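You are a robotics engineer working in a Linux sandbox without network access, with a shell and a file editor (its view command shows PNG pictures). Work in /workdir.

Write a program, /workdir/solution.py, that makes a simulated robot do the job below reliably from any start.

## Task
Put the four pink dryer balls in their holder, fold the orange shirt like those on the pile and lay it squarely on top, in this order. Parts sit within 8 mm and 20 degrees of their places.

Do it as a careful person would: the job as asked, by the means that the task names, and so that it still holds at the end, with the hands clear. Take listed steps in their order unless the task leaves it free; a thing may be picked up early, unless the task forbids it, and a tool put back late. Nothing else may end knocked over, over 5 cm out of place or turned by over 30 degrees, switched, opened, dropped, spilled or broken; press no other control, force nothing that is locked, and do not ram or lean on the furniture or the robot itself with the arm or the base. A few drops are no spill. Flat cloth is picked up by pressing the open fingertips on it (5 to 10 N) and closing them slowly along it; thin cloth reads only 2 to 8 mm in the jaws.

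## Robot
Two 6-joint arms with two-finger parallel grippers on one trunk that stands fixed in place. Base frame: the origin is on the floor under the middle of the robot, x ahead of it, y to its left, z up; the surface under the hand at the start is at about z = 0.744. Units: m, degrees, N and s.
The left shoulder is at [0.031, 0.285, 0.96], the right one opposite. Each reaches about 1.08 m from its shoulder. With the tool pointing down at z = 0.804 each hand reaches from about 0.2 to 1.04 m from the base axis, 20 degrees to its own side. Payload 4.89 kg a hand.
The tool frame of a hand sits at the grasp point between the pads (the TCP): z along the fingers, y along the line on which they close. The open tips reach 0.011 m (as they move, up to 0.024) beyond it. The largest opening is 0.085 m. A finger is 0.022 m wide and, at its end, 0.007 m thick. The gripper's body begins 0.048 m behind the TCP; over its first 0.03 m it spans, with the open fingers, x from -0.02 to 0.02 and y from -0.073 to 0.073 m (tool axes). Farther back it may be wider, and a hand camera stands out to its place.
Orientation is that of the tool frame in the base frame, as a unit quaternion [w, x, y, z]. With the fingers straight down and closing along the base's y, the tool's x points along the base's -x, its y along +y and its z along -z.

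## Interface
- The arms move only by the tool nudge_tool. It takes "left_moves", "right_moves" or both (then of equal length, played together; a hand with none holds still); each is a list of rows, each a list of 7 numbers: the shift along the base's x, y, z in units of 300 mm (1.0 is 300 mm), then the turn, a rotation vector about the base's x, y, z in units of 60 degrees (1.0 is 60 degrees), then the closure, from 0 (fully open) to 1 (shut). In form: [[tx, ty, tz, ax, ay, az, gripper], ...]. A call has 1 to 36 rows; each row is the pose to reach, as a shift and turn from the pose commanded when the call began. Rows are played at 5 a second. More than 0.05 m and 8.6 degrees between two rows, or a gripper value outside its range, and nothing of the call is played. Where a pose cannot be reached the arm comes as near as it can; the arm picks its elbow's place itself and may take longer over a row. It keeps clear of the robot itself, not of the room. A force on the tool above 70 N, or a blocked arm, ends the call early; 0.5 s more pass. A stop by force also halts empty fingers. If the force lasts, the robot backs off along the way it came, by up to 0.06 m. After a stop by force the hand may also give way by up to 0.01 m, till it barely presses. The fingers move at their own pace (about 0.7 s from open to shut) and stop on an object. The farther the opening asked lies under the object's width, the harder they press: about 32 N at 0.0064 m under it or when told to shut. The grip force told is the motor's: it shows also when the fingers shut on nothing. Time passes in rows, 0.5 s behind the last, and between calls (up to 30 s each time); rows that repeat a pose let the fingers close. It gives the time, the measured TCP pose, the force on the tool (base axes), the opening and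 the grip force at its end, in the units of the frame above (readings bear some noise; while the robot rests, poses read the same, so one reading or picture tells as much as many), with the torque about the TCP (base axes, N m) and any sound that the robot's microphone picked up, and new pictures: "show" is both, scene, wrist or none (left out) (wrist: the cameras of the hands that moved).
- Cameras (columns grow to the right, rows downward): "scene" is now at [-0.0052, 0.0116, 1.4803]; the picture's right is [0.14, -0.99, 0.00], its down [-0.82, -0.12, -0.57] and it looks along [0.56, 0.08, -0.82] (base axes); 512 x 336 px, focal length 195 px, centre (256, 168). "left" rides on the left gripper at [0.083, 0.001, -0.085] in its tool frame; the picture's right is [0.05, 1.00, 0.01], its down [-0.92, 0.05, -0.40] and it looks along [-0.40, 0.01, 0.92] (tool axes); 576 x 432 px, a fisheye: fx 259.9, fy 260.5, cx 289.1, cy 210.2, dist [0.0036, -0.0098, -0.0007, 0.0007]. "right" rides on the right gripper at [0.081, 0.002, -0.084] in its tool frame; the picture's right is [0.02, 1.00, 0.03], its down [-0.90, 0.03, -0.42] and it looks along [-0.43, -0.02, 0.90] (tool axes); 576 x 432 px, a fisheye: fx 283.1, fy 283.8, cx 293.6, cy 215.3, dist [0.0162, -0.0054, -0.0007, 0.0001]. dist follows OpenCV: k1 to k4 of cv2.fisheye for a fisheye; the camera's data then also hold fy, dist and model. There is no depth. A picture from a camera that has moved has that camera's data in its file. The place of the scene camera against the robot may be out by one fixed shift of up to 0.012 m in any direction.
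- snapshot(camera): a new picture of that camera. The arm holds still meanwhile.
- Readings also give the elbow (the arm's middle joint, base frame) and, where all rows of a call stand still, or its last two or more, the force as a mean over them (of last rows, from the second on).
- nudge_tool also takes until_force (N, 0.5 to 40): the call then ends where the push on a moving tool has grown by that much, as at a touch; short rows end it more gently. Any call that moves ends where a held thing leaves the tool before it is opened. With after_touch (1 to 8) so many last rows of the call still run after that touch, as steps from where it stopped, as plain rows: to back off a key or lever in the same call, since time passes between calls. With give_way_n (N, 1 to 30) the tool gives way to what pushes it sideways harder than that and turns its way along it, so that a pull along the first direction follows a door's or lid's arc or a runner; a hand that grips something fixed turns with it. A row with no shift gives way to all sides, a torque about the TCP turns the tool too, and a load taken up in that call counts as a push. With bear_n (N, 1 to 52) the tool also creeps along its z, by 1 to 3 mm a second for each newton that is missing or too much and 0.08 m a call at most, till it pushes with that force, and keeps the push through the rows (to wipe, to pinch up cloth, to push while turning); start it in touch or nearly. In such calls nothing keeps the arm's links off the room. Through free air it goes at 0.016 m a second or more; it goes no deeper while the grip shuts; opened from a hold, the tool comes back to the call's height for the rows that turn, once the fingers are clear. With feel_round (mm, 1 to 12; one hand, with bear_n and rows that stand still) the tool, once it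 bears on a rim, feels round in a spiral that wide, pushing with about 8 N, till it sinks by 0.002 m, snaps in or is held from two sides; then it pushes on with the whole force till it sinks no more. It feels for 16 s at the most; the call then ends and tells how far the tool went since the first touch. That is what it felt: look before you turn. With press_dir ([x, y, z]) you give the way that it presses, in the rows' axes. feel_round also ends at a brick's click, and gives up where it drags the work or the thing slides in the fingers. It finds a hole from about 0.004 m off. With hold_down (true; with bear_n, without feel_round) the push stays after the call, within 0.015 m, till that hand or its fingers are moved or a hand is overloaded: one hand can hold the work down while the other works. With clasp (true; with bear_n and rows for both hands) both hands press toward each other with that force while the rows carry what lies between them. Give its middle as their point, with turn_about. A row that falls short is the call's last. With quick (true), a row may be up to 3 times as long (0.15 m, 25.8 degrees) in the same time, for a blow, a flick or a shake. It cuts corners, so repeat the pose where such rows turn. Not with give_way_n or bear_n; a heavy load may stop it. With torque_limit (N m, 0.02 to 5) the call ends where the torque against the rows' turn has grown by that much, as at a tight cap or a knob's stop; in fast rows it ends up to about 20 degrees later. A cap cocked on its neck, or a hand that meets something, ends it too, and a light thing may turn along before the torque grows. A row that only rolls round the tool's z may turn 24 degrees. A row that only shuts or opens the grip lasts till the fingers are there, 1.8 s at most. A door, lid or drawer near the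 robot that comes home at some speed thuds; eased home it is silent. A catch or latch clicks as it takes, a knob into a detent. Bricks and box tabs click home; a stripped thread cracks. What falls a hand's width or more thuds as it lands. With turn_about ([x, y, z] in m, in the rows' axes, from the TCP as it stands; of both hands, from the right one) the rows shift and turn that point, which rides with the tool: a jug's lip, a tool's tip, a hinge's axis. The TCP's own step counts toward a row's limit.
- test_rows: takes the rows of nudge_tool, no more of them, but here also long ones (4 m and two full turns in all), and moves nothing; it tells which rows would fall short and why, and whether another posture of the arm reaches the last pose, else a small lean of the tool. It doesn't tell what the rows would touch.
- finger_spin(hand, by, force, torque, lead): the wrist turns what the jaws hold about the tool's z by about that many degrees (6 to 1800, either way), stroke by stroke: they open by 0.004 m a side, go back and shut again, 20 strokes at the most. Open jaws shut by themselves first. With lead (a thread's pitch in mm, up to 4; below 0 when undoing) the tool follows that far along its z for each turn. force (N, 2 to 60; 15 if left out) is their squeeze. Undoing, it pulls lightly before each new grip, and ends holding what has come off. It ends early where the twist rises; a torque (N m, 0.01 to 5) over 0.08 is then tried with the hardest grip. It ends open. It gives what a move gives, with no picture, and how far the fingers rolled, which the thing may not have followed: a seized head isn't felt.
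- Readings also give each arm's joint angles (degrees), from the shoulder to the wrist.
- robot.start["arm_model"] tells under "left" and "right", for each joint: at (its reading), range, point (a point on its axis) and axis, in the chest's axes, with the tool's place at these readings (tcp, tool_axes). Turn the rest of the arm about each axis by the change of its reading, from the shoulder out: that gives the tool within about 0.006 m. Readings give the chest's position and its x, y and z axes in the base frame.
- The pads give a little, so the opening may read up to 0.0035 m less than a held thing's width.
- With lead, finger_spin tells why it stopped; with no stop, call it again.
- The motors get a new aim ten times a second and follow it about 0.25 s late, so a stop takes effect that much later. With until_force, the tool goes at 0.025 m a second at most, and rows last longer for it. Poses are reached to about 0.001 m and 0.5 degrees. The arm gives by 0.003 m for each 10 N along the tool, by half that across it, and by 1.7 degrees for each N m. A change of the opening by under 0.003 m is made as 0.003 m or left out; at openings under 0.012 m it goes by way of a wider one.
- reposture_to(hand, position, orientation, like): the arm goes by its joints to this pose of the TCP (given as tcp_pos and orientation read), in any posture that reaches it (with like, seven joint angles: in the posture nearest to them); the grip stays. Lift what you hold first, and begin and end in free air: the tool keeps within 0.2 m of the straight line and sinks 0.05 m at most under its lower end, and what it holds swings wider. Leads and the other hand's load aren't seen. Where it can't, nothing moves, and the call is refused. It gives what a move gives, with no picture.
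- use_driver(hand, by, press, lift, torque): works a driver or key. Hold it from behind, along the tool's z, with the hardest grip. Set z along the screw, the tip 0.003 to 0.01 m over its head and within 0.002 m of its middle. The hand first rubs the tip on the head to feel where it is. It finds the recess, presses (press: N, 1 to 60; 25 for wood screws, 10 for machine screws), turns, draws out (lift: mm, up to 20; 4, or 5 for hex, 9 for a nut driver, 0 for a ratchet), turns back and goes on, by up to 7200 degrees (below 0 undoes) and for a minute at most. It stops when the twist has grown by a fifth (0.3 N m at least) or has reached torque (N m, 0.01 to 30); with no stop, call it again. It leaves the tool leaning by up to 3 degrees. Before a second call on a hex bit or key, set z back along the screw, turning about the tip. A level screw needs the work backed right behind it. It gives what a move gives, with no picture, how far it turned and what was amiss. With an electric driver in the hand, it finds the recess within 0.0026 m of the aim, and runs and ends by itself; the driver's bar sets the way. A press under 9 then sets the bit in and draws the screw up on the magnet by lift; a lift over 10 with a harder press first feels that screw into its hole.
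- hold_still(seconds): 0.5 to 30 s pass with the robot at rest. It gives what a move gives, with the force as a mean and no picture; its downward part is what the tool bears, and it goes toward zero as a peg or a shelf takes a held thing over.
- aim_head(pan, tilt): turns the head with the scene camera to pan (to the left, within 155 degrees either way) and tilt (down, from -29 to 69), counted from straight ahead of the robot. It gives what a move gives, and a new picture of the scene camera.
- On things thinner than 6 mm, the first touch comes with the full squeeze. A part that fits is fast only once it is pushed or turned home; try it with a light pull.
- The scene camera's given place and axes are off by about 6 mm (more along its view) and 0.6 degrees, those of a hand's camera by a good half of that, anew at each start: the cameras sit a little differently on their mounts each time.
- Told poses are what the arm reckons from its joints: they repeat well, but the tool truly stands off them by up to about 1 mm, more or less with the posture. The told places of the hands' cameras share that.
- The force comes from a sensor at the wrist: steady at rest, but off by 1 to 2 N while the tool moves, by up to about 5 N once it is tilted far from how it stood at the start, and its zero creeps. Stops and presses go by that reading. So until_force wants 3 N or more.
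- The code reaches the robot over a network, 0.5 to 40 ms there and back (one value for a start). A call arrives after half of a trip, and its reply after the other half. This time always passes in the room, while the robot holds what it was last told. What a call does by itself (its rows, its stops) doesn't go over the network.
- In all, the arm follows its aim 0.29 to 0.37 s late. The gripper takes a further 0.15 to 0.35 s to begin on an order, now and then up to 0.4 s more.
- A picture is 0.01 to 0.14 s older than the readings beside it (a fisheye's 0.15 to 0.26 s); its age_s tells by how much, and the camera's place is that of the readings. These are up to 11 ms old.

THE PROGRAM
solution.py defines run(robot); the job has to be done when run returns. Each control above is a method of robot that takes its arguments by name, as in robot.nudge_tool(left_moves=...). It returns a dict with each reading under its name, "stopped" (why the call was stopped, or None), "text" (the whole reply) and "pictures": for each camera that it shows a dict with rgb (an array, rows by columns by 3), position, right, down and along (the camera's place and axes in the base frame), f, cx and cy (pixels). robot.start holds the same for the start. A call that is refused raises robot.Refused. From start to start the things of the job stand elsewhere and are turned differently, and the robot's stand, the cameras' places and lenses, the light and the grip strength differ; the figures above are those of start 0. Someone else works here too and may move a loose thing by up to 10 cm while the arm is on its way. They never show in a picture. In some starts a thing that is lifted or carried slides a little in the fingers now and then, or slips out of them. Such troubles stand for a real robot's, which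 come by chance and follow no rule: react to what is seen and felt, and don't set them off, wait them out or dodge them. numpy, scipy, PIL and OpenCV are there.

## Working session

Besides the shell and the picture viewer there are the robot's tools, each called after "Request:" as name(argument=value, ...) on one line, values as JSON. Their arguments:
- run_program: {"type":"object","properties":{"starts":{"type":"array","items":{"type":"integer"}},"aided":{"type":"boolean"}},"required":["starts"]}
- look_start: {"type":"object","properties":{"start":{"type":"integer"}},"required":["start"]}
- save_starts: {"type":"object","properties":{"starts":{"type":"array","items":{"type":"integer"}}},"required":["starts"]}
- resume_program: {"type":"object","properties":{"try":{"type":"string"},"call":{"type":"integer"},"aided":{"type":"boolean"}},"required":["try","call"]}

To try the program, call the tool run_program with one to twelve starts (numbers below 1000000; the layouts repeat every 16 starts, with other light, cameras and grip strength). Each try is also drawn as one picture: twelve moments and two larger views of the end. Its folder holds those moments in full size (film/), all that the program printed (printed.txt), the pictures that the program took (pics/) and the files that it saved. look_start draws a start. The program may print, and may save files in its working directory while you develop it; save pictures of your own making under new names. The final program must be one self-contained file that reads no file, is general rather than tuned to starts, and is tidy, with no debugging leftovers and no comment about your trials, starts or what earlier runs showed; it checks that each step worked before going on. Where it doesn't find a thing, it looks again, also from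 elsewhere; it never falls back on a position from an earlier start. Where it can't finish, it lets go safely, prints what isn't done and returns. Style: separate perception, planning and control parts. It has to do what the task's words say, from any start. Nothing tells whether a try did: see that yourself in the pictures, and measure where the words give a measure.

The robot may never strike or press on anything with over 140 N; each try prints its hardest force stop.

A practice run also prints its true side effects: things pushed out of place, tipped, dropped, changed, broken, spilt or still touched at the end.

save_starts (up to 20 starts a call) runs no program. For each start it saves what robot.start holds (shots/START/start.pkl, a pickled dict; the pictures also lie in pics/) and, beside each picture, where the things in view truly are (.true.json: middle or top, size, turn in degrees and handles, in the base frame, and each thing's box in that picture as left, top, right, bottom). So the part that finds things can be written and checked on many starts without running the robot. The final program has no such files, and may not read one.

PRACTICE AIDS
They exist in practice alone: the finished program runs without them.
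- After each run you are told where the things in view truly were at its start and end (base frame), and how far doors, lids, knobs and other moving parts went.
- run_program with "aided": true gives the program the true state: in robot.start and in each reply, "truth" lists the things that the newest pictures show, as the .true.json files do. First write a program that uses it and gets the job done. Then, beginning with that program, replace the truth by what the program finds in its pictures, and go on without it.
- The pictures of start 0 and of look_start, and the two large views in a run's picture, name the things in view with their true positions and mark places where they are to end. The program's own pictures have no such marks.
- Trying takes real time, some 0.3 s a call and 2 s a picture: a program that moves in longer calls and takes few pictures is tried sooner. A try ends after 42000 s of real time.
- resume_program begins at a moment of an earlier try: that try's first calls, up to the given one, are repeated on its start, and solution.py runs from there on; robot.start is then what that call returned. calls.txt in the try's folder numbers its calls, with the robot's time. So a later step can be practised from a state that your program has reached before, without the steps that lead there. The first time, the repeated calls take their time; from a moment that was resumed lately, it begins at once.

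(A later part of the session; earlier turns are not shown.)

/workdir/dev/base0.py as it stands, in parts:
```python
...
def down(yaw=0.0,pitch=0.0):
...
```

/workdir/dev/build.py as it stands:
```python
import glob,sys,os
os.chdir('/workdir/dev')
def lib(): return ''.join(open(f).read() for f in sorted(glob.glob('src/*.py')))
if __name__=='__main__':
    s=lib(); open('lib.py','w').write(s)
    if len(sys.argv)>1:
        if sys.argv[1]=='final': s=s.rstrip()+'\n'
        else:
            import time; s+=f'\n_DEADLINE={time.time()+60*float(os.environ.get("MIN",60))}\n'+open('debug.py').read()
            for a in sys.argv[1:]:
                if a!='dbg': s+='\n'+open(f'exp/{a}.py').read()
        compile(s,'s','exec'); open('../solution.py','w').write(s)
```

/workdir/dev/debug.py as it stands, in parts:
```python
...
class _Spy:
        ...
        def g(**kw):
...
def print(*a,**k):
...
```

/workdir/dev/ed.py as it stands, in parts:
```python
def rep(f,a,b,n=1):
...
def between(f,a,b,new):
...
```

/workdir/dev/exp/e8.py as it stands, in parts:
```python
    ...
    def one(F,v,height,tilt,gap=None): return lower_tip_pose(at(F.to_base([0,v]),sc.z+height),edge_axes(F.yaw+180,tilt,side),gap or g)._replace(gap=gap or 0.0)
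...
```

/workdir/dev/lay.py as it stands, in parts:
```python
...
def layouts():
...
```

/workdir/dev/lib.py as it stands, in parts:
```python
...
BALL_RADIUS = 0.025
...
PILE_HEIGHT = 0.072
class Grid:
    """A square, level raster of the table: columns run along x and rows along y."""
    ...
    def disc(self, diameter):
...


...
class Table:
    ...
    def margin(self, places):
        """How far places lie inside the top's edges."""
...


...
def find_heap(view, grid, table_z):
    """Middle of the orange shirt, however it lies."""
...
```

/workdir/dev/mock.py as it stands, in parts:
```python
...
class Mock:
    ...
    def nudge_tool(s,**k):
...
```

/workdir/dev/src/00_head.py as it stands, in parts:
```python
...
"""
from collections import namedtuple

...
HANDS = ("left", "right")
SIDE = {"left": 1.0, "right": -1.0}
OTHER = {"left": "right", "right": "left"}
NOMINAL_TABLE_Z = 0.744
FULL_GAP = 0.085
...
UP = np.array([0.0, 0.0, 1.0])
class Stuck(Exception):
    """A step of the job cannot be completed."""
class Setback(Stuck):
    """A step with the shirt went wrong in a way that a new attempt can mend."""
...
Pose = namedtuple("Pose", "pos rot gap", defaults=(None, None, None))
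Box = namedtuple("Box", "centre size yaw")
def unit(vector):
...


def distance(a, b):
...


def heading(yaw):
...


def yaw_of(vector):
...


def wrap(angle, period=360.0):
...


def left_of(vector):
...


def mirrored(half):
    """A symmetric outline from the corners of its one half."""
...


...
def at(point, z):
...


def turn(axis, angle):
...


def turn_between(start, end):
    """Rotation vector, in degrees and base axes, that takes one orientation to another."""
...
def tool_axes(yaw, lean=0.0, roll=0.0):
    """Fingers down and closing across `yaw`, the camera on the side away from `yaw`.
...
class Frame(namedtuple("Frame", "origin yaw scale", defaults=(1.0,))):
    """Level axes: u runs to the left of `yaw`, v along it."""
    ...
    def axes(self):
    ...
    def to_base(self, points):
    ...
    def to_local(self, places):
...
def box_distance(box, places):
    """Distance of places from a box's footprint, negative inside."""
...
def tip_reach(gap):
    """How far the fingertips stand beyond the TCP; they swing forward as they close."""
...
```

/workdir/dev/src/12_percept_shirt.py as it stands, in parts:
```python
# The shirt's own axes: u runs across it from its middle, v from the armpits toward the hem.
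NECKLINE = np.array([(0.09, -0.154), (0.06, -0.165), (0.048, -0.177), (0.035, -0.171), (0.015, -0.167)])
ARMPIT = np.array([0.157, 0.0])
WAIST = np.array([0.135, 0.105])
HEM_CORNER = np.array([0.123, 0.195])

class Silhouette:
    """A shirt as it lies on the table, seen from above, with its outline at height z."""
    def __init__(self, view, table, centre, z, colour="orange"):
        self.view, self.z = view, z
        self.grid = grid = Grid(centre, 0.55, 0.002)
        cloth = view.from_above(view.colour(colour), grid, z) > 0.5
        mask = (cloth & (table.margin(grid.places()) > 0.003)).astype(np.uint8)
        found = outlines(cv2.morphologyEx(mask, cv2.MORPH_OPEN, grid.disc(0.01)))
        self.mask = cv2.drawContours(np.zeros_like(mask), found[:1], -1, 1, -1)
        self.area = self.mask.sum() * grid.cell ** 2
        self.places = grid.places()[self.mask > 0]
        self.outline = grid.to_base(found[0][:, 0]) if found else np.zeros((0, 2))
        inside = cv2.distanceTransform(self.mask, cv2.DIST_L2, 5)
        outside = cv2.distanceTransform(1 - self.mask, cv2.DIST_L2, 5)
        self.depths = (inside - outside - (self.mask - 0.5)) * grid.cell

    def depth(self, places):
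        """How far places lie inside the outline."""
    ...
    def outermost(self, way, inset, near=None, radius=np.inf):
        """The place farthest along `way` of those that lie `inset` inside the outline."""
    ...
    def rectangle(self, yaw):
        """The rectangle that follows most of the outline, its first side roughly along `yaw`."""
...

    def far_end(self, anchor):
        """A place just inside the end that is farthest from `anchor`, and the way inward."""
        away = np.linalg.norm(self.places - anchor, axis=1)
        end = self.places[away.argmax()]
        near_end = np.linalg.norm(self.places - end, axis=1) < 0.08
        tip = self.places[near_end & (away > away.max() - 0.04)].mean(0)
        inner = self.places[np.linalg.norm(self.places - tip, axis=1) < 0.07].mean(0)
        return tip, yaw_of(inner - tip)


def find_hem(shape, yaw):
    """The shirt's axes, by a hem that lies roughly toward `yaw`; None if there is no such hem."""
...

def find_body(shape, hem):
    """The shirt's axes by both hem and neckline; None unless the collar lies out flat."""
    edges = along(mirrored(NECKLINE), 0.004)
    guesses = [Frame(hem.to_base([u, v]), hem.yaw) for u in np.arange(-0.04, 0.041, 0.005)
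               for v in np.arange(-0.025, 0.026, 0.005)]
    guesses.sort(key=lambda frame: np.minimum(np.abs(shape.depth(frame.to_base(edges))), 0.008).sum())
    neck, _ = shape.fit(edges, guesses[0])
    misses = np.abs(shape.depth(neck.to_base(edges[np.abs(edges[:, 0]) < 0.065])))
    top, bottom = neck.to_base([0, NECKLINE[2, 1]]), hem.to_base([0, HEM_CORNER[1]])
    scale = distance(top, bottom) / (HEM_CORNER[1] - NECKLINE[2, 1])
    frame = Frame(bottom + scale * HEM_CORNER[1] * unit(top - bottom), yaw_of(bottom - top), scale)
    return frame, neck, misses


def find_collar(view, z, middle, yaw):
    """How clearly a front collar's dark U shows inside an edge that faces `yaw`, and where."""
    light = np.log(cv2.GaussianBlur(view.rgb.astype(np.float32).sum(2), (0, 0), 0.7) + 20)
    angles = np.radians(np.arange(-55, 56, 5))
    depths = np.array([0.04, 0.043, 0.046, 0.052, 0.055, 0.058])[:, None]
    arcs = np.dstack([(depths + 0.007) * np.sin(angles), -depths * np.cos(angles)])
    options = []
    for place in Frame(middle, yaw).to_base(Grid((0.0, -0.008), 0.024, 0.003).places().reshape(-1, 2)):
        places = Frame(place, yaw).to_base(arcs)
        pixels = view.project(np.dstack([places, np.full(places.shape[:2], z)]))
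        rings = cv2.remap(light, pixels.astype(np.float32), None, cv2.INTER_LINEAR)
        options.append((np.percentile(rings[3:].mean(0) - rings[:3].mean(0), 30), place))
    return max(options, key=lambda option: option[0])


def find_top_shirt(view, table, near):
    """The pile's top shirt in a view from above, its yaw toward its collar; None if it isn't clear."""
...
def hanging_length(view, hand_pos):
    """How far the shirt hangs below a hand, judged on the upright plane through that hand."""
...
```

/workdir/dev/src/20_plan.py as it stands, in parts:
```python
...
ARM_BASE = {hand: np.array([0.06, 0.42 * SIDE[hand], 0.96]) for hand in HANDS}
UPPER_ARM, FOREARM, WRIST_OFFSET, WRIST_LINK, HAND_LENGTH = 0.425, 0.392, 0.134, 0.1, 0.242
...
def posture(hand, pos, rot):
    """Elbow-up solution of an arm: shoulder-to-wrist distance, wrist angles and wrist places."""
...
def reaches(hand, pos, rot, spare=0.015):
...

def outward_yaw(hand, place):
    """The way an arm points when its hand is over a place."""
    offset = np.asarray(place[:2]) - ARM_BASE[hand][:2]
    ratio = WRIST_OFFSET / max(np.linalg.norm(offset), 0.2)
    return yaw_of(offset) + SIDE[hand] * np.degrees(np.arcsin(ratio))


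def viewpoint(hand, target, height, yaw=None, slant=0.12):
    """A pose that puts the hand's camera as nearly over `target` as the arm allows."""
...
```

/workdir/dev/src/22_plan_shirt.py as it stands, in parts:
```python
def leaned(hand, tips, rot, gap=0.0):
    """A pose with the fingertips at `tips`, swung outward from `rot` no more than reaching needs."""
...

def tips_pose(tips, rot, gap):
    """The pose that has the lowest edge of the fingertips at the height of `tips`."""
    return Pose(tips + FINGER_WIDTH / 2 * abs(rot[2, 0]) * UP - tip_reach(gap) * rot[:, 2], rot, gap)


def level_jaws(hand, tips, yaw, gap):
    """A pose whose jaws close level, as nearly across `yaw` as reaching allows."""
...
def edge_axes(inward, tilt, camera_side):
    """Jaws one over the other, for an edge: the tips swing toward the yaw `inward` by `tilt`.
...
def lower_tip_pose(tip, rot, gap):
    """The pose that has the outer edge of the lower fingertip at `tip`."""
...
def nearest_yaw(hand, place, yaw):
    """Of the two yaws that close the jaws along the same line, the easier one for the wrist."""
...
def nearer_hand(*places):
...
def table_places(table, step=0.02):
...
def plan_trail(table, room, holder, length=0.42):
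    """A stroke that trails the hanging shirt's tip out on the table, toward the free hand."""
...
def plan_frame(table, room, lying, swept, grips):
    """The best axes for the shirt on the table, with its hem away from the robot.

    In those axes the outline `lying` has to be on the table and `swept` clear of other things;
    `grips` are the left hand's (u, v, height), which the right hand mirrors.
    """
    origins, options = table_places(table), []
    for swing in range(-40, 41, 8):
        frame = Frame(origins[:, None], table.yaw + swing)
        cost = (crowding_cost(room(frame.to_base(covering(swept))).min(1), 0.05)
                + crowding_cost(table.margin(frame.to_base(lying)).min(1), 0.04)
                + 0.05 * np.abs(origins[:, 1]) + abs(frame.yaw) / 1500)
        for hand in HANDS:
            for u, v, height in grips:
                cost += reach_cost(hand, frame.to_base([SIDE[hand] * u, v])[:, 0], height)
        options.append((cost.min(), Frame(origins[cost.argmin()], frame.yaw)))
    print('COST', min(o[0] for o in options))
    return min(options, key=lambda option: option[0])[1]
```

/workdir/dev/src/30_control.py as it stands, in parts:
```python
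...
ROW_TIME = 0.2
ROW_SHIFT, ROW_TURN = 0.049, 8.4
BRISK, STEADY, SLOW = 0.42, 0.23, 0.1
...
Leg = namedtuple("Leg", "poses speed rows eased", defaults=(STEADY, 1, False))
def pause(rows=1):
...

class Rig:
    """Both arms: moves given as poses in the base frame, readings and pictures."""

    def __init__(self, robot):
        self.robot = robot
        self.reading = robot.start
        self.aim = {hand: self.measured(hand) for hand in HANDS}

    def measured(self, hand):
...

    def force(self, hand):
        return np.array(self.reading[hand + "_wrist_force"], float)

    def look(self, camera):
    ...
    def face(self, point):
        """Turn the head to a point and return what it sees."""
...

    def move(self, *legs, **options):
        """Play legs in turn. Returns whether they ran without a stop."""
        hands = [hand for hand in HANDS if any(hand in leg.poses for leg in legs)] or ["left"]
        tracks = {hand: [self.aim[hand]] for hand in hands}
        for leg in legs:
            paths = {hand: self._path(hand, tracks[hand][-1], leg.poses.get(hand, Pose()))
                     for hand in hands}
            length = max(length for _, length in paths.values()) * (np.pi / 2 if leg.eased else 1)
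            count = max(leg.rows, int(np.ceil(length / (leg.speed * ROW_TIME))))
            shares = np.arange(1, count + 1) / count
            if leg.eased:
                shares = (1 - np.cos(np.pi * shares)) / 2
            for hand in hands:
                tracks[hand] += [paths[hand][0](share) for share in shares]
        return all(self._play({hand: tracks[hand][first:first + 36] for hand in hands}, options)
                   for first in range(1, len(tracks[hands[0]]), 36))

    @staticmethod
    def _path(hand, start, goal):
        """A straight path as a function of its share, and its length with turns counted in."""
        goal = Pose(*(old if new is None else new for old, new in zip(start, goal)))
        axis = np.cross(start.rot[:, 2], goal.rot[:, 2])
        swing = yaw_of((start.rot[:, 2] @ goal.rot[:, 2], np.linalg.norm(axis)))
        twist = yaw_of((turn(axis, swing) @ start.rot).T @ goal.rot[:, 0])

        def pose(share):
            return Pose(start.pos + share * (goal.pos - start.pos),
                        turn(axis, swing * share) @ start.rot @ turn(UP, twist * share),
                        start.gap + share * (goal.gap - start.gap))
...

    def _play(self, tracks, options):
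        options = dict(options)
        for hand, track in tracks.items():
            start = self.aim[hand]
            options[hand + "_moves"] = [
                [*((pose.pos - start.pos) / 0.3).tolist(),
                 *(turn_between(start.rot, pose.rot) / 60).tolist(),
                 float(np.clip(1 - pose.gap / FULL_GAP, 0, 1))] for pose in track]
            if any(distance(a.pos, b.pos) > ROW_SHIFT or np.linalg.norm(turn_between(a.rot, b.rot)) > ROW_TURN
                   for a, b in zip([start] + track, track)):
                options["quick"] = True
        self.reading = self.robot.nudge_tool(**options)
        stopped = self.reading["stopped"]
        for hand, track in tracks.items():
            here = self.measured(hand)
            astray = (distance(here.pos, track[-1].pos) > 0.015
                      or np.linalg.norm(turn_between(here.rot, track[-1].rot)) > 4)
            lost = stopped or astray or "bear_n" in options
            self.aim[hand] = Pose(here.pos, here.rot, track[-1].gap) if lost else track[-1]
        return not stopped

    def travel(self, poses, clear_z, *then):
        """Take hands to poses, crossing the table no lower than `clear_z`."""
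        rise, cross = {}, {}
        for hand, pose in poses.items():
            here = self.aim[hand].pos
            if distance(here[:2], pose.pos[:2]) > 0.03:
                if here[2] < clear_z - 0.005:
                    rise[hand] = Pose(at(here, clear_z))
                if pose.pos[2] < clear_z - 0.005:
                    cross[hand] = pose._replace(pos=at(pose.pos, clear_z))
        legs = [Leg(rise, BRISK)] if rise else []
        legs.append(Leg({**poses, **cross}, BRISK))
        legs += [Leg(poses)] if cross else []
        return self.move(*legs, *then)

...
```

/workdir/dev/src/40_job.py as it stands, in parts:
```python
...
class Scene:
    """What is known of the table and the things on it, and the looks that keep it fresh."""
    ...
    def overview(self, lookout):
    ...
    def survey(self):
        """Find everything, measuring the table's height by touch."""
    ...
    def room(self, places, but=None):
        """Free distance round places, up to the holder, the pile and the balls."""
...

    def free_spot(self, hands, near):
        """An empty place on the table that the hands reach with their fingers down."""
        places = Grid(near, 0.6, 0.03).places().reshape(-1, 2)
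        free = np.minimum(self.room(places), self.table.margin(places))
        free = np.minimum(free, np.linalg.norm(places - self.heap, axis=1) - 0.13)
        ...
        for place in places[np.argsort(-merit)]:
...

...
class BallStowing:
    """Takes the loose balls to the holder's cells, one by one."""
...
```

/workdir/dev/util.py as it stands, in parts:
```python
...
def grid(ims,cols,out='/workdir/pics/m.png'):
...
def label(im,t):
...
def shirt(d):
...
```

View /workdir/pics/m.png

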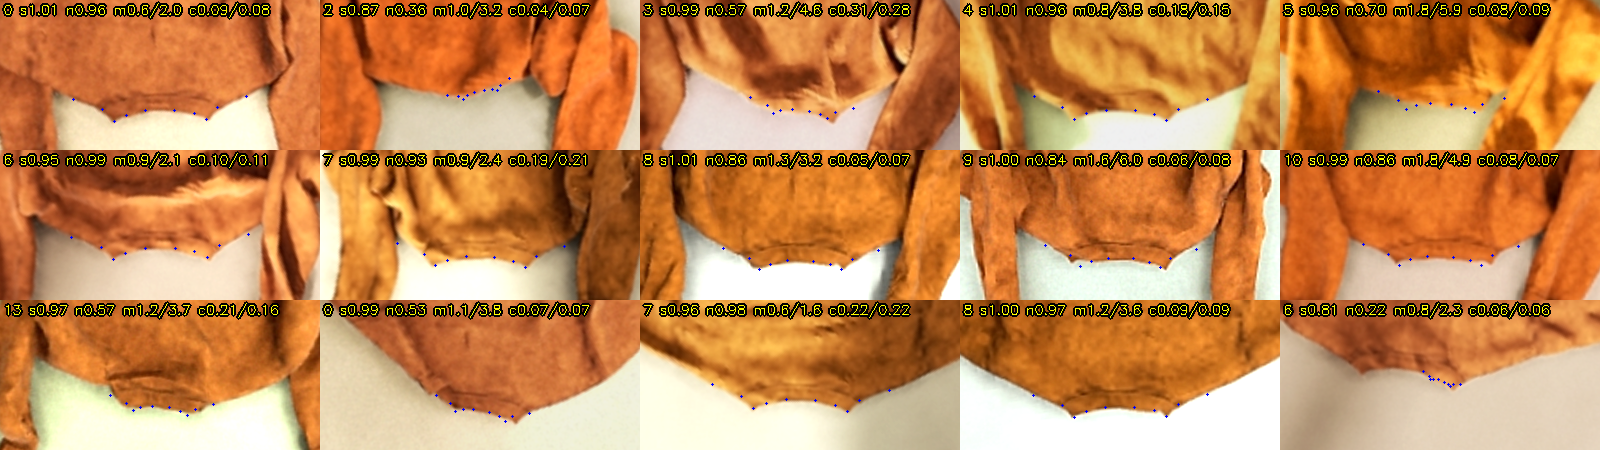

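```bash
cd /workdir/dev; python3 - <<'E'
from ed import *
P='src/12_percept_shirt.py'
between(P,'NECKLINE =','WAIST =','''NECK_POINT = np.array([0.048, -0.177])
CUFF = np.array([0.395, -0.02])
ARMPIT = np.array([0.157, 0.0])
''')
rep(P,"cv2.MORPH_OPEN, grid.disc(0.01)","cv2.MORPH_OPEN, grid.disc(0.006)")
between(P,'def find_body(','def find_collar(','''def find_neck(shape, frame):
    """The middle between the collar's two points; None unless both stand out of the outline."""
    us, vs = np.arange(-0.11, 0.11, 0.002), np.arange(-0.1, -0.22, -0.0005)
    inside = shape.depth(frame.to_base(np.stack(np.meshgrid(us, vs), -1))) > 0
    top = vs[inside.cumprod(0).sum(0) - 1]
    prominence = (np.roll(top, 9) + np.roll(top, -9)) / 2 - top
    pairs = [(a, a + span) for span in range(38, 55) for a in range(9, len(us) - 9 - span)
             if abs(top[a] - top[a + span]) < 0.025 and 0.002 < top[a + span // 2] - top[[a, a + span]].mean() < 0.02]
    pair = list(max(pairs, key=lambda ends: prominence[list(ends)].min(), default=()))
    if not pair or prominence[pair].min() < 0.003:
        return None
    return frame.to_base([us[pair].mean(), top[pair].mean()])


def find_body(shape, yaw):
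    """The shirt's axes by hem and collar; None unless it lies out flat between them."""
    hem = find_hem(shape, yaw)
    top = hem and find_neck(shape, hem)
    if top is None:
        return None
    bottom = hem.to_base([0, HEM_CORNER[1]])
    scale = distance(top, bottom) / (HEM_CORNER[1] - NECK_POINT[1])
    frame = Frame(bottom + scale * HEM_CORNER[1] * unit(top - bottom), yaw_of(bottom - top), scale)
    return frame if scale > 0.93 and abs(wrap(frame.yaw - hem.yaw)) < 9 else None


def find_hem_corner(shape, frame, side, inset):
    return shape.outermost([side, 1] @ frame.axes, inset, frame.to_base(HEM_CORNER * [side, 1]), 0.06)


def find_cuff(shape, frame, side):
    """A place just inside the end of a sleeve, and the way inward from it."""
    return shape.far_end(frame.to_base([0, 0.1]), side * frame.to_local(shape.places)[:, 0] > 0.03)


def find_mid_sleeve(shape, frame, side, u):
    """The middle of a spread sleeve at a distance u from the shirt's middle; None if it isn't spread."""
    local = frame.to_local(shape.places) * [side, 1]
    across = local[np.abs(local[:, 0] - u) < 0.004, 1]
    cuff = find_cuff(shape, frame, side)[0]
    reach, v = frame.to_local(cuff) * [side, 1]
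    whole = reach > CUFF[0] - 0.065 or shape.table.margin(cuff) < 0.035
    if not (whole and abs(v - CUFF[1]) < 0.08 and len(across) and -0.09 < across.mean() < 0.025):
        return None
    return frame.to_base([side * u, across.mean()])


''')
rep(P,"self.view, self.z = view, z","self.view, self.table = view, table")
between(P,'    def far_end(','        end = self.places[away','''    def span(self, frame, v_from, v_to):
        """How far the outline reaches to the left and to the right between two lines across it."""
        local = frame.to_local(self.outline)
        across = local[(local[:, 1] > v_from) & (local[:, 1] < v_to), 0]
        if not len(across):
            raise Setback("the shirt is not where it was laid")
        return {"left": across.max(), "right": across.min()}

    def far_end(self, anchor, among=True):
        """A place just inside the end that is farthest from `anchor`, and the way inward."""
        away = np.linalg.norm(self.places - anchor, axis=1) * among
''')

P='src/20_plan.py'
rep(P,'''def outward_yaw(''','''def strain(hand, pose, ground):
    """Zero where an arm takes a pose freely; `ground(place, radius)` is the height of what lies below."""
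    arm = posture(hand, pose.pos, pose.rot)
    beside = SIDE[hand] * WRIST_OFFSET * at(left_of(heading(outward_yaw(hand, arm.knuckle))), 0)
    on_hand = pose.pos + np.array([(0.088, 0, -0.09), (0, 0.068, -0.055), (0, -0.068, -0.055)]) @ pose.rot.T
    bulges = zip((arm.wrist, arm.wrist + beside, arm.knuckle, *on_hand), (0.085, 0.065, 0.07, 0.04, 0.006, 0.006))
    excess = [ground(point, radius) + radius - point[2] for point, radius in bulges]
    excess += [arm.stretch + 0.015 - UPPER_ARM - FOREARM, 0.24 - arm.stretch, (arm.pitch - 260) / 500,
               (abs(arm.swing) - 66) / 500, (abs(arm.roll) - 165) / 500]
    return max(0.0, *excess)


def easiest(hand, poses, ground):
    """The first of some poses that the arm takes freely, or else the least strained one."""
    tried = []
    for pose in poses:
        tried.append((strain(hand, pose, ground), pose))
        if tried[-1][0] == 0:
            break
    return min(tried, key=lambda option: option[0])[1]


def outward_yaw(''')

P='src/22_plan_shirt.py'
between(P,'    options = []\n    for angle in range(0, 101, 5)','def tips_pose','''    homeward = at(unit(ARM_BASE[hand][:2] - tips[:2]), 0)
    for short in np.arange(0, 0.3, 0.02):
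        for angle in range(0, int(np.interp(tips[2] - NOMINAL_TABLE_Z, (0.01, 0.25), (41, 101))), 5):
            pose = tips_pose(tips + short * homeward, turn(axis, angle) @ rot, gap)
            if reaches(hand, *pose[:2], 0.02):
                return pose
    return tips_pose(tips, rot, gap)


''')
rep(P,"for swing in range(-40, 41, 8):","for swing in range(-40, 57, 6):")
rep(P,"    print('COST', min(o[0] for o in options))\n","")
open(P,'a').write('''def plan_cuff_frame(table, room):
    """Where the shirt is laid while it is held by both cuffs."""
    return plan_frame(table, room, mirrored([(0.25, 0), (0.14, 0.21)]),
                      mirrored([(0.43, -0.03), (0.43, 0.16), (0.2, 0.34)]),
                      [(0.38, 0, 0), (0.38, 0.3, 0.33), (0.11, 0.18, 0)])


def plan_fold_frame(table, room):
    """Where the shirt is spread out and folded."""
    return plan_frame(table, room, mirrored([(0.16, -0.215), (0.27, -0.05), (0.27, 0.0), (0.14, 0.21)]),
                      mirrored([(0.24, -0.28), (0.39, -0.1), (0.39, 0.02), (0.2, 0.22)]),
                      [(0.11, 0.185, 0), (0.11, -0.3, 0.45), (0.16, -0.22, 0), (0.36, -0.02, 0), (0.06, 0.17, 0)])


# Where a hand holds an edge of the folded shirt, and the way its fingers point, in the shirt's axes.
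Grip = namedtuple("Grip", "place inward camera_side")


def grip_pose(hand, grip, frame, z, gap, ground, tilt, droop=0.0, roll=None):
    """The pose for a grip, as near to `tilt` and to the cloth's `droop` as the arm allows.

    `roll` turns the jaws about the fingers, as far as the wrist lets it; it is given as the
    angle and the wrist's roll to be expected there.
    """
    tip = at(frame.to_base(grip.place), z)

    def pose(option):
        rot = turn(at(-frame.axes[0], 0), option[1]) @ edge_axes(frame.yaw + grip.inward, option[0], grip.camera_side)
        if roll:
            rot = rot @ turn(UP, roll[0])
            wrist = roll[1] + wrap(posture(hand, *tips_pose(tip, rot, gap)[:2]).roll - roll[1])
            rot = rot @ turn(UP, np.clip(wrist, -160, 160) - wrist)
        return lower_tip_pose(tip, rot, gap) if gap else tips_pose(tip, rot, gap)

    options = [(angle, pitch) for angle in range(tilt, 27, -4) for pitch in range(0, 71, 5)]
    options.sort(key=lambda option: tilt - option[0] + 0.8 * abs(option[1] - droop))
    return easiest(hand, map(pose, options), ground)


def side_grip(hand, place, frame, z, ground):
    """A grip from the side, pointing ahead no more than reaching needs."""
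    grips = [Grip(np.array(place), SIDE[hand] * (ahead - 90), -SIDE[hand]) for ahead in range(0, 61, 10)]

    def cost(grip):
        rot = edge_axes(frame.yaw + grip.inward, 46, grip.camera_side)
        return strain(hand, lower_tip_pose(at(frame.to_base(place), z), rot, 0.02), ground)

    return min(grips, key=cost)


# How the held edge of a hanging packet goes from upright to flat: the shares of the packet's
# length by which it is back and up, and the droop of the cloth at the fingers.
LAYING = ((1.05, 1.0, 55), (0.25, 0.47, 25), (0.0, 0.05, 0))
CARRY_TILT = 60


def laying_poses(grips, packet, z, ground):
    """The poses that lay a hanging packet on a surface at height z, or lift it off, in reverse."""
    frame, path = Frame(packet.centre, packet.yaw), []
    for back, rise, droop in LAYING:
        path.append({})
        for hand, grip in grips.items():
            length = grip.place[1] + packet.size[0] / 2
            moved = grip._replace(place=grip.place - [0, back * length])
            pose = grip_pose(hand, moved, frame, z + rise * length, 0.008, ground, CARRY_TILT, droop)
            path[-1][hand] = pose._replace(gap=0.0)
    return path


def laying_cost(grips, packet, z, ground):
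    """Grows with the strain on the arms and with how far the jaws are from lying flat at the end."""
    path = laying_poses(grips, packet, z, ground)
    return (20 * max(strain(hand, pose, ground) for poses in path for hand, pose in poses.items())
            + max(1 - abs(pose.rot[2, 1]) for pose in path[-1].values()))


def collar_grip(hand, packet, depth, target):
    """A grip on the middle of the collar's edge, with the wrist far from its limits."""
    def roll(side):
        return max(abs(posture(hand, at(box.centre, NOMINAL_TABLE_Z), edge_axes(box.yaw + 180, 50, side)).roll)
                   for box in (packet, target))
    return Grip(np.array([0.0, packet.size[0] / 2 - depth]), 180.0, min((1, -1), key=roll))


def plan_stopover(table, room, ground, packet, target, side_grips, hand):
    """A place on the table where two hands can lay the packet and one can take it by the collar."""
    places = table_places(table, 0.04)
    places = places[(room(places) > 0.17) & (table.margin(places) > 0.13)]
    middle = (packet.centre + ARM_BASE[hand][:2] + 0.35 * heading(packet.yaw)) / 2
    options = []
    for place in sorted(places, key=lambda place: distance(place, middle))[:40:2]:
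        for yaw in (packet.yaw + target.yaw) / 2 + np.array([0, 20, -20]):
            box = Box(place, packet.size, yaw)
            grip = collar_grip(hand, box, -0.01, target)
            lift = grip_pose(hand, grip, Frame(place, yaw), table.z, FULL_GAP, ground, 48)
            cost = 20 * strain(hand, lift, ground) + 1 - abs(lift.rot[2, 1])
            options.append((cost + (laying_cost(side_grips, box, table.z, ground) if cost < 0.4 else 9), box))
            if options[-1][0] < 0.56:
                return box
    return min(options, key=lambda option: option[0])[1]


''')

P='src/30_control.py'
between(P,'    def move(self','    @staticmethod','''    def move(self, *legs, **options):
        """Play legs in turn, passing over a few rows that fall short. Returns whether they ran through."""
        rows, skips = self._rows(legs), 0
        while rows:
            missed = self._play(rows[:36], options)
            if self.reading["stopped"] or (missed and skips == 4):
                return False
            if missed:
                rest, skips = missed + rows[36:], skips + 1
                rows = self._rows([Leg(row, BRISK) for row in rest[min(skips, len(rest) - 1):]])
            else:
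                rows = rows[36:]
        return True

    def _rows(self, legs):
        hands = [hand for hand in HANDS if any(hand in leg.poses for leg in legs)] or ["left"]
        rows = [{hand: self.aim[hand] for hand in hands}]
        for leg in legs:
            paths = {hand: self._path(hand, rows[-1][hand], leg.poses.get(hand, Pose())) for hand in hands}
            length = max(length for _, length in paths.values()) * (np.pi / 2 if leg.eased else 1)
            count = max(leg.rows, int(np.ceil(length / (leg.speed * ROW_TIME))))
            shares = np.arange(1, count + 1) / count
            if leg.eased:
                shares = (1 - np.cos(np.pi * shares)) / 2
            rows += [{hand: paths[hand][0](share) for hand in hands} for share in shares]
        return rows[1:]

''')
between(P,'    def _play(self','    def travel(','''    def _play(self, rows, options):
        """One call. Returns the rows that a shortfall left unplayed."""
        options = dict(options)
        for hand in rows[0]:
            start, track = self.aim[hand], [row[hand] for row in rows]
            options[hand + "_moves"] = [
                [*((pose.pos - start.pos) / 0.3).tolist(),
                 *(turn_between(start.rot, pose.rot) / 60).tolist(),
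                 float(np.clip(1 - pose.gap / FULL_GAP, 0, 1))] for pose in track]
            if any(rows_apart(a, b) > 1 for a, b in zip([start] + track, track)):
                options["quick"] = True
        self.reading = self.robot.nudge_tool(**options)
        short = re.search(r"out of reach[^\\n]*?rows? (\\d+)", self.reading["text"])
        for hand, goal in rows[-1].items():
            here = self.measured(hand)
            gap = rows[min(int(short[1]), len(rows)) - 1][hand].gap if short else goal.gap
            lost = self.reading["stopped"] or short or rows_apart(here, goal) > 0.4
            self.aim[hand] = Pose(here.pos, here.rot, gap) if lost else goal
        arrived = all(rows_apart(self.aim[hand], goal) < 0.4 and self.aim[hand].gap == goal.gap
                      for hand, goal in rows[-1].items())
        return rows[int(short[1]) - 1:] if short and not arrived else []

''')
rep(P,'''class Rig:''','''def rows_apart(a, b):
    """How many of the longest plain rows lie between two poses."""
    return max(distance(a.pos, b.pos) / ROW_SHIFT, np.linalg.norm(turn_between(a.rot, b.rot)) / ROW_TURN)


class Rig:''')
rep('src/00_head.py','from collections','import re\nfrom collections')
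rep('src/40_job.py','''    def free_spot(''','''    def ground(self, place, radius):
        """The height of the highest known thing within a radius of a place."""
        if box_distance(self.pile, place) < radius + 0.01:
            return self.z + PILE_HEIGHT
        return self.z + (2.4 * BALL_RADIUS if box_distance(self.holder, place) < radius else 0.0)

    def free_spot(''')
E
cat > src/45_shirt.py <<'E'
class ClothHandling:
    """Pinching, carrying, releasing and looking at the shirt on the table."""

    def __init__(self, rig, scene):
        self.rig, self.scene = rig, scene
        self.yaws = {}

    def move(self, *legs):
        if not self.rig.move(*legs):
            raise Setback("an arm was held up")

    def travel(self, poses, *then):
        """Take some hands to poses while an idle one waits on its own side."""
        idle = {hand: self.aside(hand) for hand in HANDS if not self.holds(hand)}
        if not self.rig.travel({**idle, **poses}, self.scene.clear_z, *then):
            raise Setback("an arm was held up")

    def aside(self, hand):
        return Pose(np.array([0.42, 0.58 * SIDE[hand], self.scene.z + 0.3]), tool_axes(0), FULL_GAP)

    def holds(self, hand):
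        return self.rig.aim[hand].gap == 0 and self.rig.gap(hand) > 0.0012

    def check_hold(self, *hands):
        if not all(self.holds(hand) for hand in hands):
            raise Setback("the shirt is not in the fingers")

    def view(self, centre, height, slant=0.22):
        """Look down on a place with the nearer hand."""
        hand = nearer_hand(centre)
        yaw = self.scene.table.yaw / 2 if height > 0.38 else None
        self.travel({hand: viewpoint(hand, at(centre, self.scene.z), height, yaw, slant)._replace(gap=FULL_GAP)},
                    pause(2))
        return self.rig.look(hand)

    def outline(self, view, centre, level):
        shape = Silhouette(view, self.scene.table, centre, self.scene.z + level)
        if shape.area < 0.002:
            raise Setback("the shirt is not where it was expected")
        self.scene.heap = shape.places.mean(0)
        return shape

    def silhouette(self, centre, height=0.46, level=0.004):
        return self.outline(self.view(centre, height), centre, level)

    def packet(self, near, level=0.0):
        """The folded shirt's silhouette and rectangle, where it lies about as the box `near`."""
        shape = self.outline(self.view(near.centre, level + 0.29, 0.05), near.centre, level + 0.014)
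        return shape, shape.rectangle(near.yaw)

    def look_at_pile(self):
        scene = self.scene
        for height in (0.33, 0.45, 0.3, 0.36, 0.27):
            pile = find_top_shirt(self.view(scene.pile.centre, height, 0.05), scene.table, scene.pile.centre)
            if pile is not None:
                shift, scene.pile = distance(pile.centre, scene.pile.centre), pile
                if shift < 0.03:
                    return pile
        raise Stuck("the top shirt of the pile is not to be seen")

    def pinch(self, spots, gap=0.04):
        """Press the open fingertips on the cloth at (place, yaw) and shut them along it."""
        z = self.scene.z
        rots = {hand: level_jaws(hand, at(place, z), nearest_yaw(hand, place, yaw), gap).rot
                for hand, (place, yaw) in spots.items()}

        def poses(height, opening):
            return {hand: tips_pose(at(spots[hand][0], z + height), rots[hand], opening) for hand in spots}

        self.travel(poses(0.04, gap), Leg(poses(0.0005, gap), 0.07), pause(1), Leg(poses(0.001, 0.0), rows=3))
        self.yaws.update({hand: yaw_of(rot[:, 1]) - 90 for hand, rot in rots.items()})
        self.check_hold(*spots)

    def scoop(self, grips, frame, rots, gaps, depth):
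        """Work one fingertip of each hand under an edge, up to its grip, while the jaws close in steps."""
        def poses(short, height, gap):
            return {hand: lower_tip_pose(at(frame.to_base(grip.place) - short * heading(frame.yaw + grip.inward),
                                            self.scene.z + height), rots[hand], gap)
                    for hand, grip in grips.items()}

        shorts = np.linspace(depth + 0.008, 0, len(gaps))
        self.travel(poses(shorts[0], 0.04, gaps[0]), Leg(poses(shorts[0], 0.0, gaps[0]), 0.07))
        for short, gap in zip(shorts[1:], gaps[1:]):
            self.move(Leg({hand: Pose(gap=gap) for hand in grips}), Leg(poses(short, 0.0, gap), 0.05))
        self.move(Leg({hand: Pose(gap=0.0) for hand in grips}))
        self.check_hold(*grips)

    def held(self, hand, place, height, swing=0.0):
        """The pose that brings what a hand pinches over a place, turned by `swing`."""
        return leaned(hand, at(place, self.scene.z + height), tool_axes(self.yaws[hand] + swing))

    def release(self, hands, gap=0.04, rows=1):
        aim = self.rig.aim
        opened = {hand: Pose(aim[hand].pos + (tip_reach(0) - tip_reach(gap)) * aim[hand].rot[:, 2], gap=gap)
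                  for hand in hands}
        self.move(Leg(opened, rows=rows), pause(1),
                  Leg({hand: Pose(aim[hand].pos - 0.04 * aim[hand].rot[:, 2] + 0.02 * UP) for hand in hands}))

    def put_down(self):
        """Let go of whatever the hands hold, low over a free part of the table."""
        rig, scene = self.rig, self.scene
        for hand in sorted(HANDS, key=self.holds):
            here = rig.aim[hand].pos
            if self.holds(hand) and not self.holds(OTHER[hand]) and here[2] > scene.z + 0.08:
                spot = scene.free_spot([hand], here)
                low = Pose(at(spot, scene.z + 0.08), tool_axes(outward_yaw(hand, spot)))
                rig.travel({hand: low, OTHER[hand]: self.aside(OTHER[hand])}, min(here[2], scene.z + 0.5))
            rig.move(Leg({hand: Pose(gap=max(rig.aim[hand].gap, 0.03))}), pause(1),
                     Leg({hand: Pose(at(rig.aim[hand].pos, max(rig.aim[hand].pos[2], scene.z + 0.2)))}, SLOW))


class Unfolding(ClothHandling):
    """Turns the shirt, however it lies, into one that lies flat on its front with its sleeves spread."""

    CUFF_TO_CUFF = 0.76

    def run(self):
        """Returns the axes of the flat shirt."""
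        scene = self.scene
        goal = plan_fold_frame(scene.table, scene.room)
        shape = self._find_shirt()
        hem = find_hem(shape, goal.yaw)
        if hem is None:
            self._take_by_cuffs(shape)
            shape, hem = self._lay_by_cuffs()
        self._lay_by_hem(shape, hem, goal)
        shape = self.silhouette(goal.to_base([0, -0.04]))
        frame = find_body(shape, goal.yaw)
        if frame is None:
            raise Setback("the shirt does not lie flat")
        return self._spread_sleeves(shape, frame)

    def _find_shirt(self):
        scene = self.scene
        for lookout in range(len(scene.LOOKOUTS) + 2):
            shape = Silhouette(self.view(scene.heap, 0.42), scene.table, scene.heap, scene.z + 0.004)
            if shape.area > 0.012:
                shift, scene.heap = distance(scene.heap, shape.places.mean(0)), shape.places.mean(0)
                if shift < 0.08:
                    return shape
            else:
                sightings = (find_heap(view, Grid((0.65, 0.0), 1.0, 0.004), scene.z) for view in scene.overview(lookout))
                scene.heap = next((place for place in sightings if place is not None), scene.heap)
        raise Stuck("the orange shirt is not to be seen on the table")

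    def _grab_heap(self, hand):
        """Take hold of the top of the crumpled shirt, after a last look from close by."""
        scene = self.scene
        for _ in range(4):
            spot = scene.heap
            low = level_jaws(hand, at(spot, scene.ground(spot, 0.04) + 0.028), outward_yaw(hand, spot), 0.05)
            self.travel({hand: Pose(low.pos - 0.13 * low.rot[:, 2], low.rot, FULL_GAP)}, pause(2))
            self.outline(self.rig.look(hand), spot, 0.03)
            if distance(spot, scene.heap) < 0.035:
                break
        self.yaws[hand] = outward_yaw(hand, spot)
        self.move(Leg({hand: low._replace(pos=low.pos + 0.06 * UP)}), Leg({hand: low}, SLOW), Leg({hand: Pose(gap=0.0)}))

    def _take_by_cuffs(self, shape):
        """Get one cuff into each hand: the lowest point of a hanging shirt is a cuff."""
        scene = self.scene
        trail = plan_trail(scene.table, scene.room, "left")
        self.rig.face(at(trail.start, scene.z + 0.2))
        heaped = shape.area < 0.06
        if heaped:
            self._grab_heap("left")
        if not self.holds("left"):
            self.pinch({"left": shape.far_end(scene.heap - [0, 0.15])}, 0.06)
        for height in (0.6 if heaped else 0.8, 0.8, 0.8):
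            length = self._hang(trail, height)
            if length > 0.6:
                return self._take_lowest_point(trail, self.CUFF_TO_CUFF, "right")
            self._take_lowest_point(trail, length, "left")
        raise Setback("no cuff came to hang lowest")

    def _hang(self, trail, height):
        """Lift the shirt over the start of the trail and return how far it hangs down."""
        rig, holder = self.rig, trail.holder
        self.yaws[holder] = outward_yaw(holder, trail.start)
        self.move(Leg({holder: self.held(holder, (rig.aim[holder].pos[:2] + trail.start) / 2, 0.38),
                       OTHER[holder]: self.aside(OTHER[holder])}, BRISK),
                  Leg({holder: self.held(holder, trail.start, height - 0.08)}, BRISK),
                  Leg({holder: self.held(holder, trail.start, height)}), pause(2))
        self.check_hold(holder)
        return hanging_length(rig.look("scene"), at(trail.start, self.scene.z + height))

    def _take_lowest_point(self, trail, length, taker):
        """Trail the hanging shirt's tip out on the table and pinch it with `taker`."""
        scene, holder = self.scene, trail.holder
        if taker == holder:
            low = self.held(holder, trail.end, 0.07)
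        else:
            low = self.held(holder, 0.85 * trail.end + 0.15 * trail.start, length - 0.24)
        self.move(Leg({holder: self.held(holder, trail.start, max(length, 0.2) + 0.02)}, BRISK),
                  Leg({holder: low}, 0.35, eased=True))
        self.check_hold(holder)
        if taker == holder:
            self.release([holder], 0.07)
        spot = 0.8 * trail.start + 0.2 * trail.end
        watch = viewpoint(taker, at(spot if taker == holder else trail.start, scene.z), 0.27, scene.table.yaw)
        self.move(Leg({taker: watch._replace(gap=FULL_GAP)}, BRISK), pause(1))
        shape = self.outline(self.rig.look(taker), spot, 0.006)
        self.pinch({taker: shape.far_end(trail.end + 0.6 * unit(trail.end - trail.start))}, 0.06)

    def _pair(self, frame):
        """A function that gives both hands' poses for what they hold, at (u, v) and its mirror."""
        swing = wrap(frame.yaw + 90 - yaw_of(self.rig.tips("left") - self.rig.tips("right")))
        return lambda u, v, height: {hand: self.held(hand, frame.to_base([SIDE[hand] * u, v]), height, swing)
                                     for hand in HANDS}

    def _lay_by_cuffs(self):
        """Stretch the shirt between its cuffs and draw it onto the table, so that its hem lies free."""
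        rig, scene = self.rig, self.scene
        frame = plan_cuff_frame(scene.table, scene.room)
        both = self._pair(frame)
        raised = {hand: Pose(at(pose.pos, max(pose.pos[2], scene.z + 0.2))) for hand, pose in rig.aim.items()}
        self.move(Leg(raised, 0.3), Leg(both(0.31, 0.2, 0.31), 0.3))
        rig.move(Leg(both(0.39, 0.2, 0.31), 0.025), until_force=3)
        self.check_hold(*HANDS)
        half = distance(rig.tips("left"), rig.tips("right")) / 2 - 0.008
        self.move(Leg(both(half, 0.3, 0.26)), pause(2), Leg(both(half, 0.07, 0.04)), Leg(both(half, 0, 0.012), 0.15))
        self.release(HANDS)
        shape = self.silhouette(frame.to_base([0, 0.1]), 0.4)
        hem = find_hem(shape, frame.yaw)
        if hem is None:
            raise Setback("the hem does not lie free")
        return shape, hem

    def _lay_by_hem(self, shape, hem, goal):
        """Hang the shirt from the corners of its hem and draw it out on the table, collar first."""
        corners = {hand: find_hem_corner(shape, hem, SIDE[hand], 0.012) for hand in HANDS}
        self.pinch({hand: (corners[hand], hem.yaw) for hand in HANDS}, 0.03)
        half = distance(*corners.values()) / 2 - 0.005
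        here, there = self._pair(Frame(hem.origin, hem.yaw)), self._pair(goal)
        self.move(Leg(here(half, 0.17, 0.1)), Leg(here(half, 0.14, 0.42), 0.3), Leg(there(half, -0.1, 0.52)),
                  Leg(there(half, -0.33, 0.49)), pause(2))
        self.check_hold(*HANDS)
        self.move(*[Leg(there(half, v, height)) for v, height in ((-0.33, 0.44), (-0.28, 0.375), (-0.14, 0.32), (0.12, 0.045))],
                  Leg(there(half, 0.175, 0.012), 0.15), Leg(there(half, 0.185, 0.002), SLOW))
        self.release(HANDS, 0.03, 3)

    def _spread_sleeves(self, shape, frame):
        for _ in range(4):
            hands = [hand for hand in HANDS if find_mid_sleeve(shape, frame, SIDE[hand], MID_SLEEVE) is None]
            if not hands:
                return shape, frame
            cuffs = {hand: find_cuff(shape, frame, SIDE[hand]) for hand in hands}
            if any(distance(frame.to_local(place), (0, 0.1)) < 0.285 for place, _ in cuffs.values()):
                break
            self.pinch(cuffs)
            paths = {hand: spreading_path(frame, SIDE[hand], cuffs[hand][0], self.scene.table) for hand in hands}
            self.move(*[Leg({hand: self.held(hand, *step) for hand, step in zip(hands, steps)}, 0.18)
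                        for steps in zip(*paths.values())])
            self.release(hands, 0.04, 3)
            shape = self.silhouette(frame.to_base([0, -0.02]))
            frame = find_body(shape, frame.yaw)
            if frame is None:
                break
        raise Setback("the sleeves do not lie spread")


class Folding(ClothHandling):
    """Folds the flat shirt: both sides with their sleeves onto its back, then the collar to the hem."""

    SLEEVE_PINCH = 0.04
    SHOULDER_DEPTH = 0.02

    def run(self, shape, frame):
        """Returns the rectangle of the folded shirt, its yaw toward its collar."""
        half = self.scene.pile.size.mean() / 2
        sleeves = [find_mid_sleeve(shape, frame, SIDE[hand], MID_SLEEVE) for hand in HANDS]
        top, bottom = frame.scale * NECK_POINT[1], frame.scale * HEM_CORNER[1]
        frame = Frame(frame.origin, frame.yaw)
        for place in sleeves:
            self._fold_side(frame, place, half)
        for _ in range(3):
            shape = self.silhouette(frame.origin, 0.36, 0.008)
            hem = shape.span(frame, 0.1, 0.25)
            wide = [hand for hand in HANDS if abs(hem[hand]) > half + 0.008]
            if not wide or _ == 2:
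                break
            for hand in wide:
                self._fold_hem_corner(frame, SIDE[hand], find_hem_corner(shape, frame, SIDE[hand], 0.01))
        self._fold_in_half(shape, frame, top, bottom)
        shape, packet = self.packet(Box(frame.to_base([0, bottom - half]), None, frame.yaw))
        return shape, packet

    def _fold_side(self, frame, sleeve, half):
        """Take the middle of a sleeve to its mirror image: the side follows, the cuff lies doubled back."""
        path = side_fold_path(frame, sleeve, half, self.SLEEVE_PINCH)
        hand = nearer_hand(sleeve, path[-1][0])
        self.pinch({hand: (sleeve, frame.yaw)}, self.SLEEVE_PINCH)
        self.move(*[Leg({hand: self.held(hand, *step)}, 0.2) for step in path])
        self.check_hold(hand)
        self.release([hand], 0.035)

    def _fold_hem_corner(self, frame, side, corner):
        hand, v = nearer_hand(corner), frame.to_local(corner)[1]
        self.pinch({hand: (corner, frame.yaw)}, 0.03)
        self.move(*[Leg({hand: self.held(hand, frame.to_base([side * u, v - 0.006]), height)}, SLOW)
                    for u, height in ((0.09, 0.025), (0.055, 0.03), (0.03, 0.01))])
        self.release([hand], 0.025)

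    def _fold_in_half(self, shape, frame, top, bottom):
        """Take both shoulders from the sides and turn them over onto the hem."""
        scene, aim = self.scene, self.rig.aim
        start, end = top + 0.04, bottom - 0.038
        edges = shape.span(frame, start - 0.01, start + 0.01)
        plans = {hand: plan_half_fold(hand, frame, edges[hand] - SIDE[hand] * self.SHOULDER_DEPTH, start, end,
                                      scene.z, scene.ground) for hand in HANDS}
        self.scoop({hand: plans[hand].grip for hand in HANDS}, frame, {hand: plans[hand].rot for hand in HANDS},
                   (0.045, 0.028, 0.014), self.SHOULDER_DEPTH)
        self.move(*[Leg(dict(zip(HANDS, poses)), 0.2) for poses in zip(*(plans[hand].path for hand in HANDS))])
        self.move(Leg({hand: Pose(gap=0.025) for hand in HANDS}),
                  Leg({hand: Pose(aim[hand].pos - 0.05 * aim[hand].rot[:, 2]) for hand in HANDS}, SLOW))


class Stacking(ClothHandling):
    """Lays the folded shirt on the pile. It hangs from its open end on the way, which keeps it folded."""

    SIDE_DEPTH, COLLAR_DEPTH = 0.036, 0.05

    def run(self, shape, packet):
        scene = self.scene
        pile = self.look_at_pile()
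        level = scene.z + PILE_HEIGHT
        grips = self._side_grips(shape, packet)
        if laying_cost(grips, pile._replace(size=packet.size), level, scene.ground) > 0.33:
            hand = nearer_hand(pile.centre)
            stopover = plan_stopover(scene.table, scene.room, scene.ground, packet, pile, grips, hand)
            self._carry(grips, self.SIDE_DEPTH, packet, stopover, scene.z)
            shape, packet = self.packet(stopover)
            grips = {hand: collar_grip(hand, packet, self.COLLAR_DEPTH, pile)}
        self._carry(grips, self.SIDE_DEPTH if len(grips) == 2 else self.COLLAR_DEPTH, packet,
                    pile._replace(size=packet.size), level)
        return self.packet(pile, PILE_HEIGHT)

    def _side_grips(self, shape, packet):
        frame, v = Frame(packet.centre, packet.yaw), packet.size[0] / 2 - 0.038
        edges = shape.span(frame, v - 0.01, v + 0.01)
        return {hand: side_grip(hand, (edges[hand] - SIDE[hand] * self.SIDE_DEPTH, v), frame,
                                self.scene.z, self.scene.ground) for hand in HANDS}

    def _carry(self, grips, depth, packet, target, level):
        scene = self.scene
        frame = Frame(packet.centre, packet.yaw)
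        rots = {hand: grip_pose(hand, grip, frame, scene.z, 0.024, scene.ground, 48).rot for hand, grip in grips.items()}
        self.scoop(grips, frame, rots, (0.08, 0.06, 0.042, 0.024), depth)
        rising, crossing, laying = plan_carry(grips, packet, scene.z, target, level, scene.ground)
        self.move(*[Leg(poses, SLOW) for poses in rising])
        self.check_hold(*grips)
        self.move(*[Leg(poses) for poses in crossing], pause(1))
        self.check_hold(*grips)
        self.move(*[Leg(poses, 0.08) for poses in laying])

        def opened(short, rise):
            there = Frame(target.centre, target.yaw)
            return {hand: lower_tip_pose(at(there.to_base(grip.place) - short * heading(there.yaw + grip.inward),
                                            level + rise), laying[-1][hand].rot, 0.04) for hand, grip in grips.items()}

        self.move(Leg(opened(0, 0.008), 0.03), pause(1), Leg(opened(depth + 0.018, 0.016), 0.06),
                  Leg(opened(depth + 0.025, 0.08), 0.15))


E
cat > src/50_run.py <<'E'
def fold_and_stack(rig, scene):
    unfolding, folding, stacking = (step(rig, scene) for step in (Unfolding, Folding, Stacking))
    stacking.look_at_pile()
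    for _ in range(8):
        try:
            return stacking.run(*folding.run(*unfolding.run()))
        except Setback as setback:
            print(f"Beginning again with the shirt: {setback}.")
            unfolding.put_down()
    raise Stuck("it went wrong too often")


def run(robot):
    rig = Rig(robot)
    scene = Scene(rig)
    undone = ["the balls are not all in their holder", "the shirt is not folded on the pile"]
    try:
        scene.survey()
        BallStowing(rig, scene).run()
        del undone[0]
        fold_and_stack(rig, scene)
        print("Done: the balls are in their holder and the folded shirt lies on the pile.")
    except (Stuck, robot.Refused) as reason:
        ClothHandling(rig, scene).put_down()
        print(f"Not done: {' and '.join(undone)} ({reason}).")
E
python3 - <<'E'
from ed import *
rep('src/12_percept_shirt.py',"ARMPIT = np.array([0.157, 0.0])\n","ARMPIT = np.array([0.157, 0.0])\nMID_SLEEVE = 0.25\n")
rep('src/30_control.py','''    def force(self, hand):
        return np.array(self.reading[hand + "_wrist_force"], float)
''','''    def tips(self, hand):
        return self.aim[hand].pos + tip_reach(self.aim[hand].gap) * self.aim[hand].rot[:, 2]
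''')
P='src/22_plan_shirt.py'
rep(P,'# Where a hand holds an edge','''def spreading_path(frame, side, cuff, table):
    """(place, height, swing) that swing a pinched cuff out to where the sleeve lies at ease."""
    start = frame.to_local(cuff) * [side, 1] - ARMPIT
    length = distance(CUFF, ARMPIT) - 0.03
    if table.margin(cuff) < 0.035:
        length = np.clip(np.linalg.norm(start) - 0.03, 0.13, length)
    first, last = yaw_of(start), yaw_of(CUFF - ARMPIT)
    steps = ((0.25, 0.75, 0.08), (0.8, 0.68, 0.1), (1.0, 0.9, 0.04), (1.0, 1.0, 0.012), (1.0, 0.98, 0.003))
    return [(frame.to_base((ARMPIT + reach * length * heading(first + share * (last - first))) * [side, 1]),
             height, -10 * side * share) for share, reach, height in steps]


def side_fold_path(frame, sleeve, half, pinch):
    """(place, height) that fold a side over at `half` from the middle; the pinch takes up some cloth."""
    u, v = frame.to_local(sleeve)
    length = abs(u) - pinch / 2 - half
    return [(frame.to_base([np.sign(u) * (half + out * length), v]), up * length)
            for out, up in ((0.97, 0.33), (0.3, 0.83), (-0.33, 0.86), (-0.82, 0.48), (-1.0, 0.1))]


# Where a hand holds an edge''')
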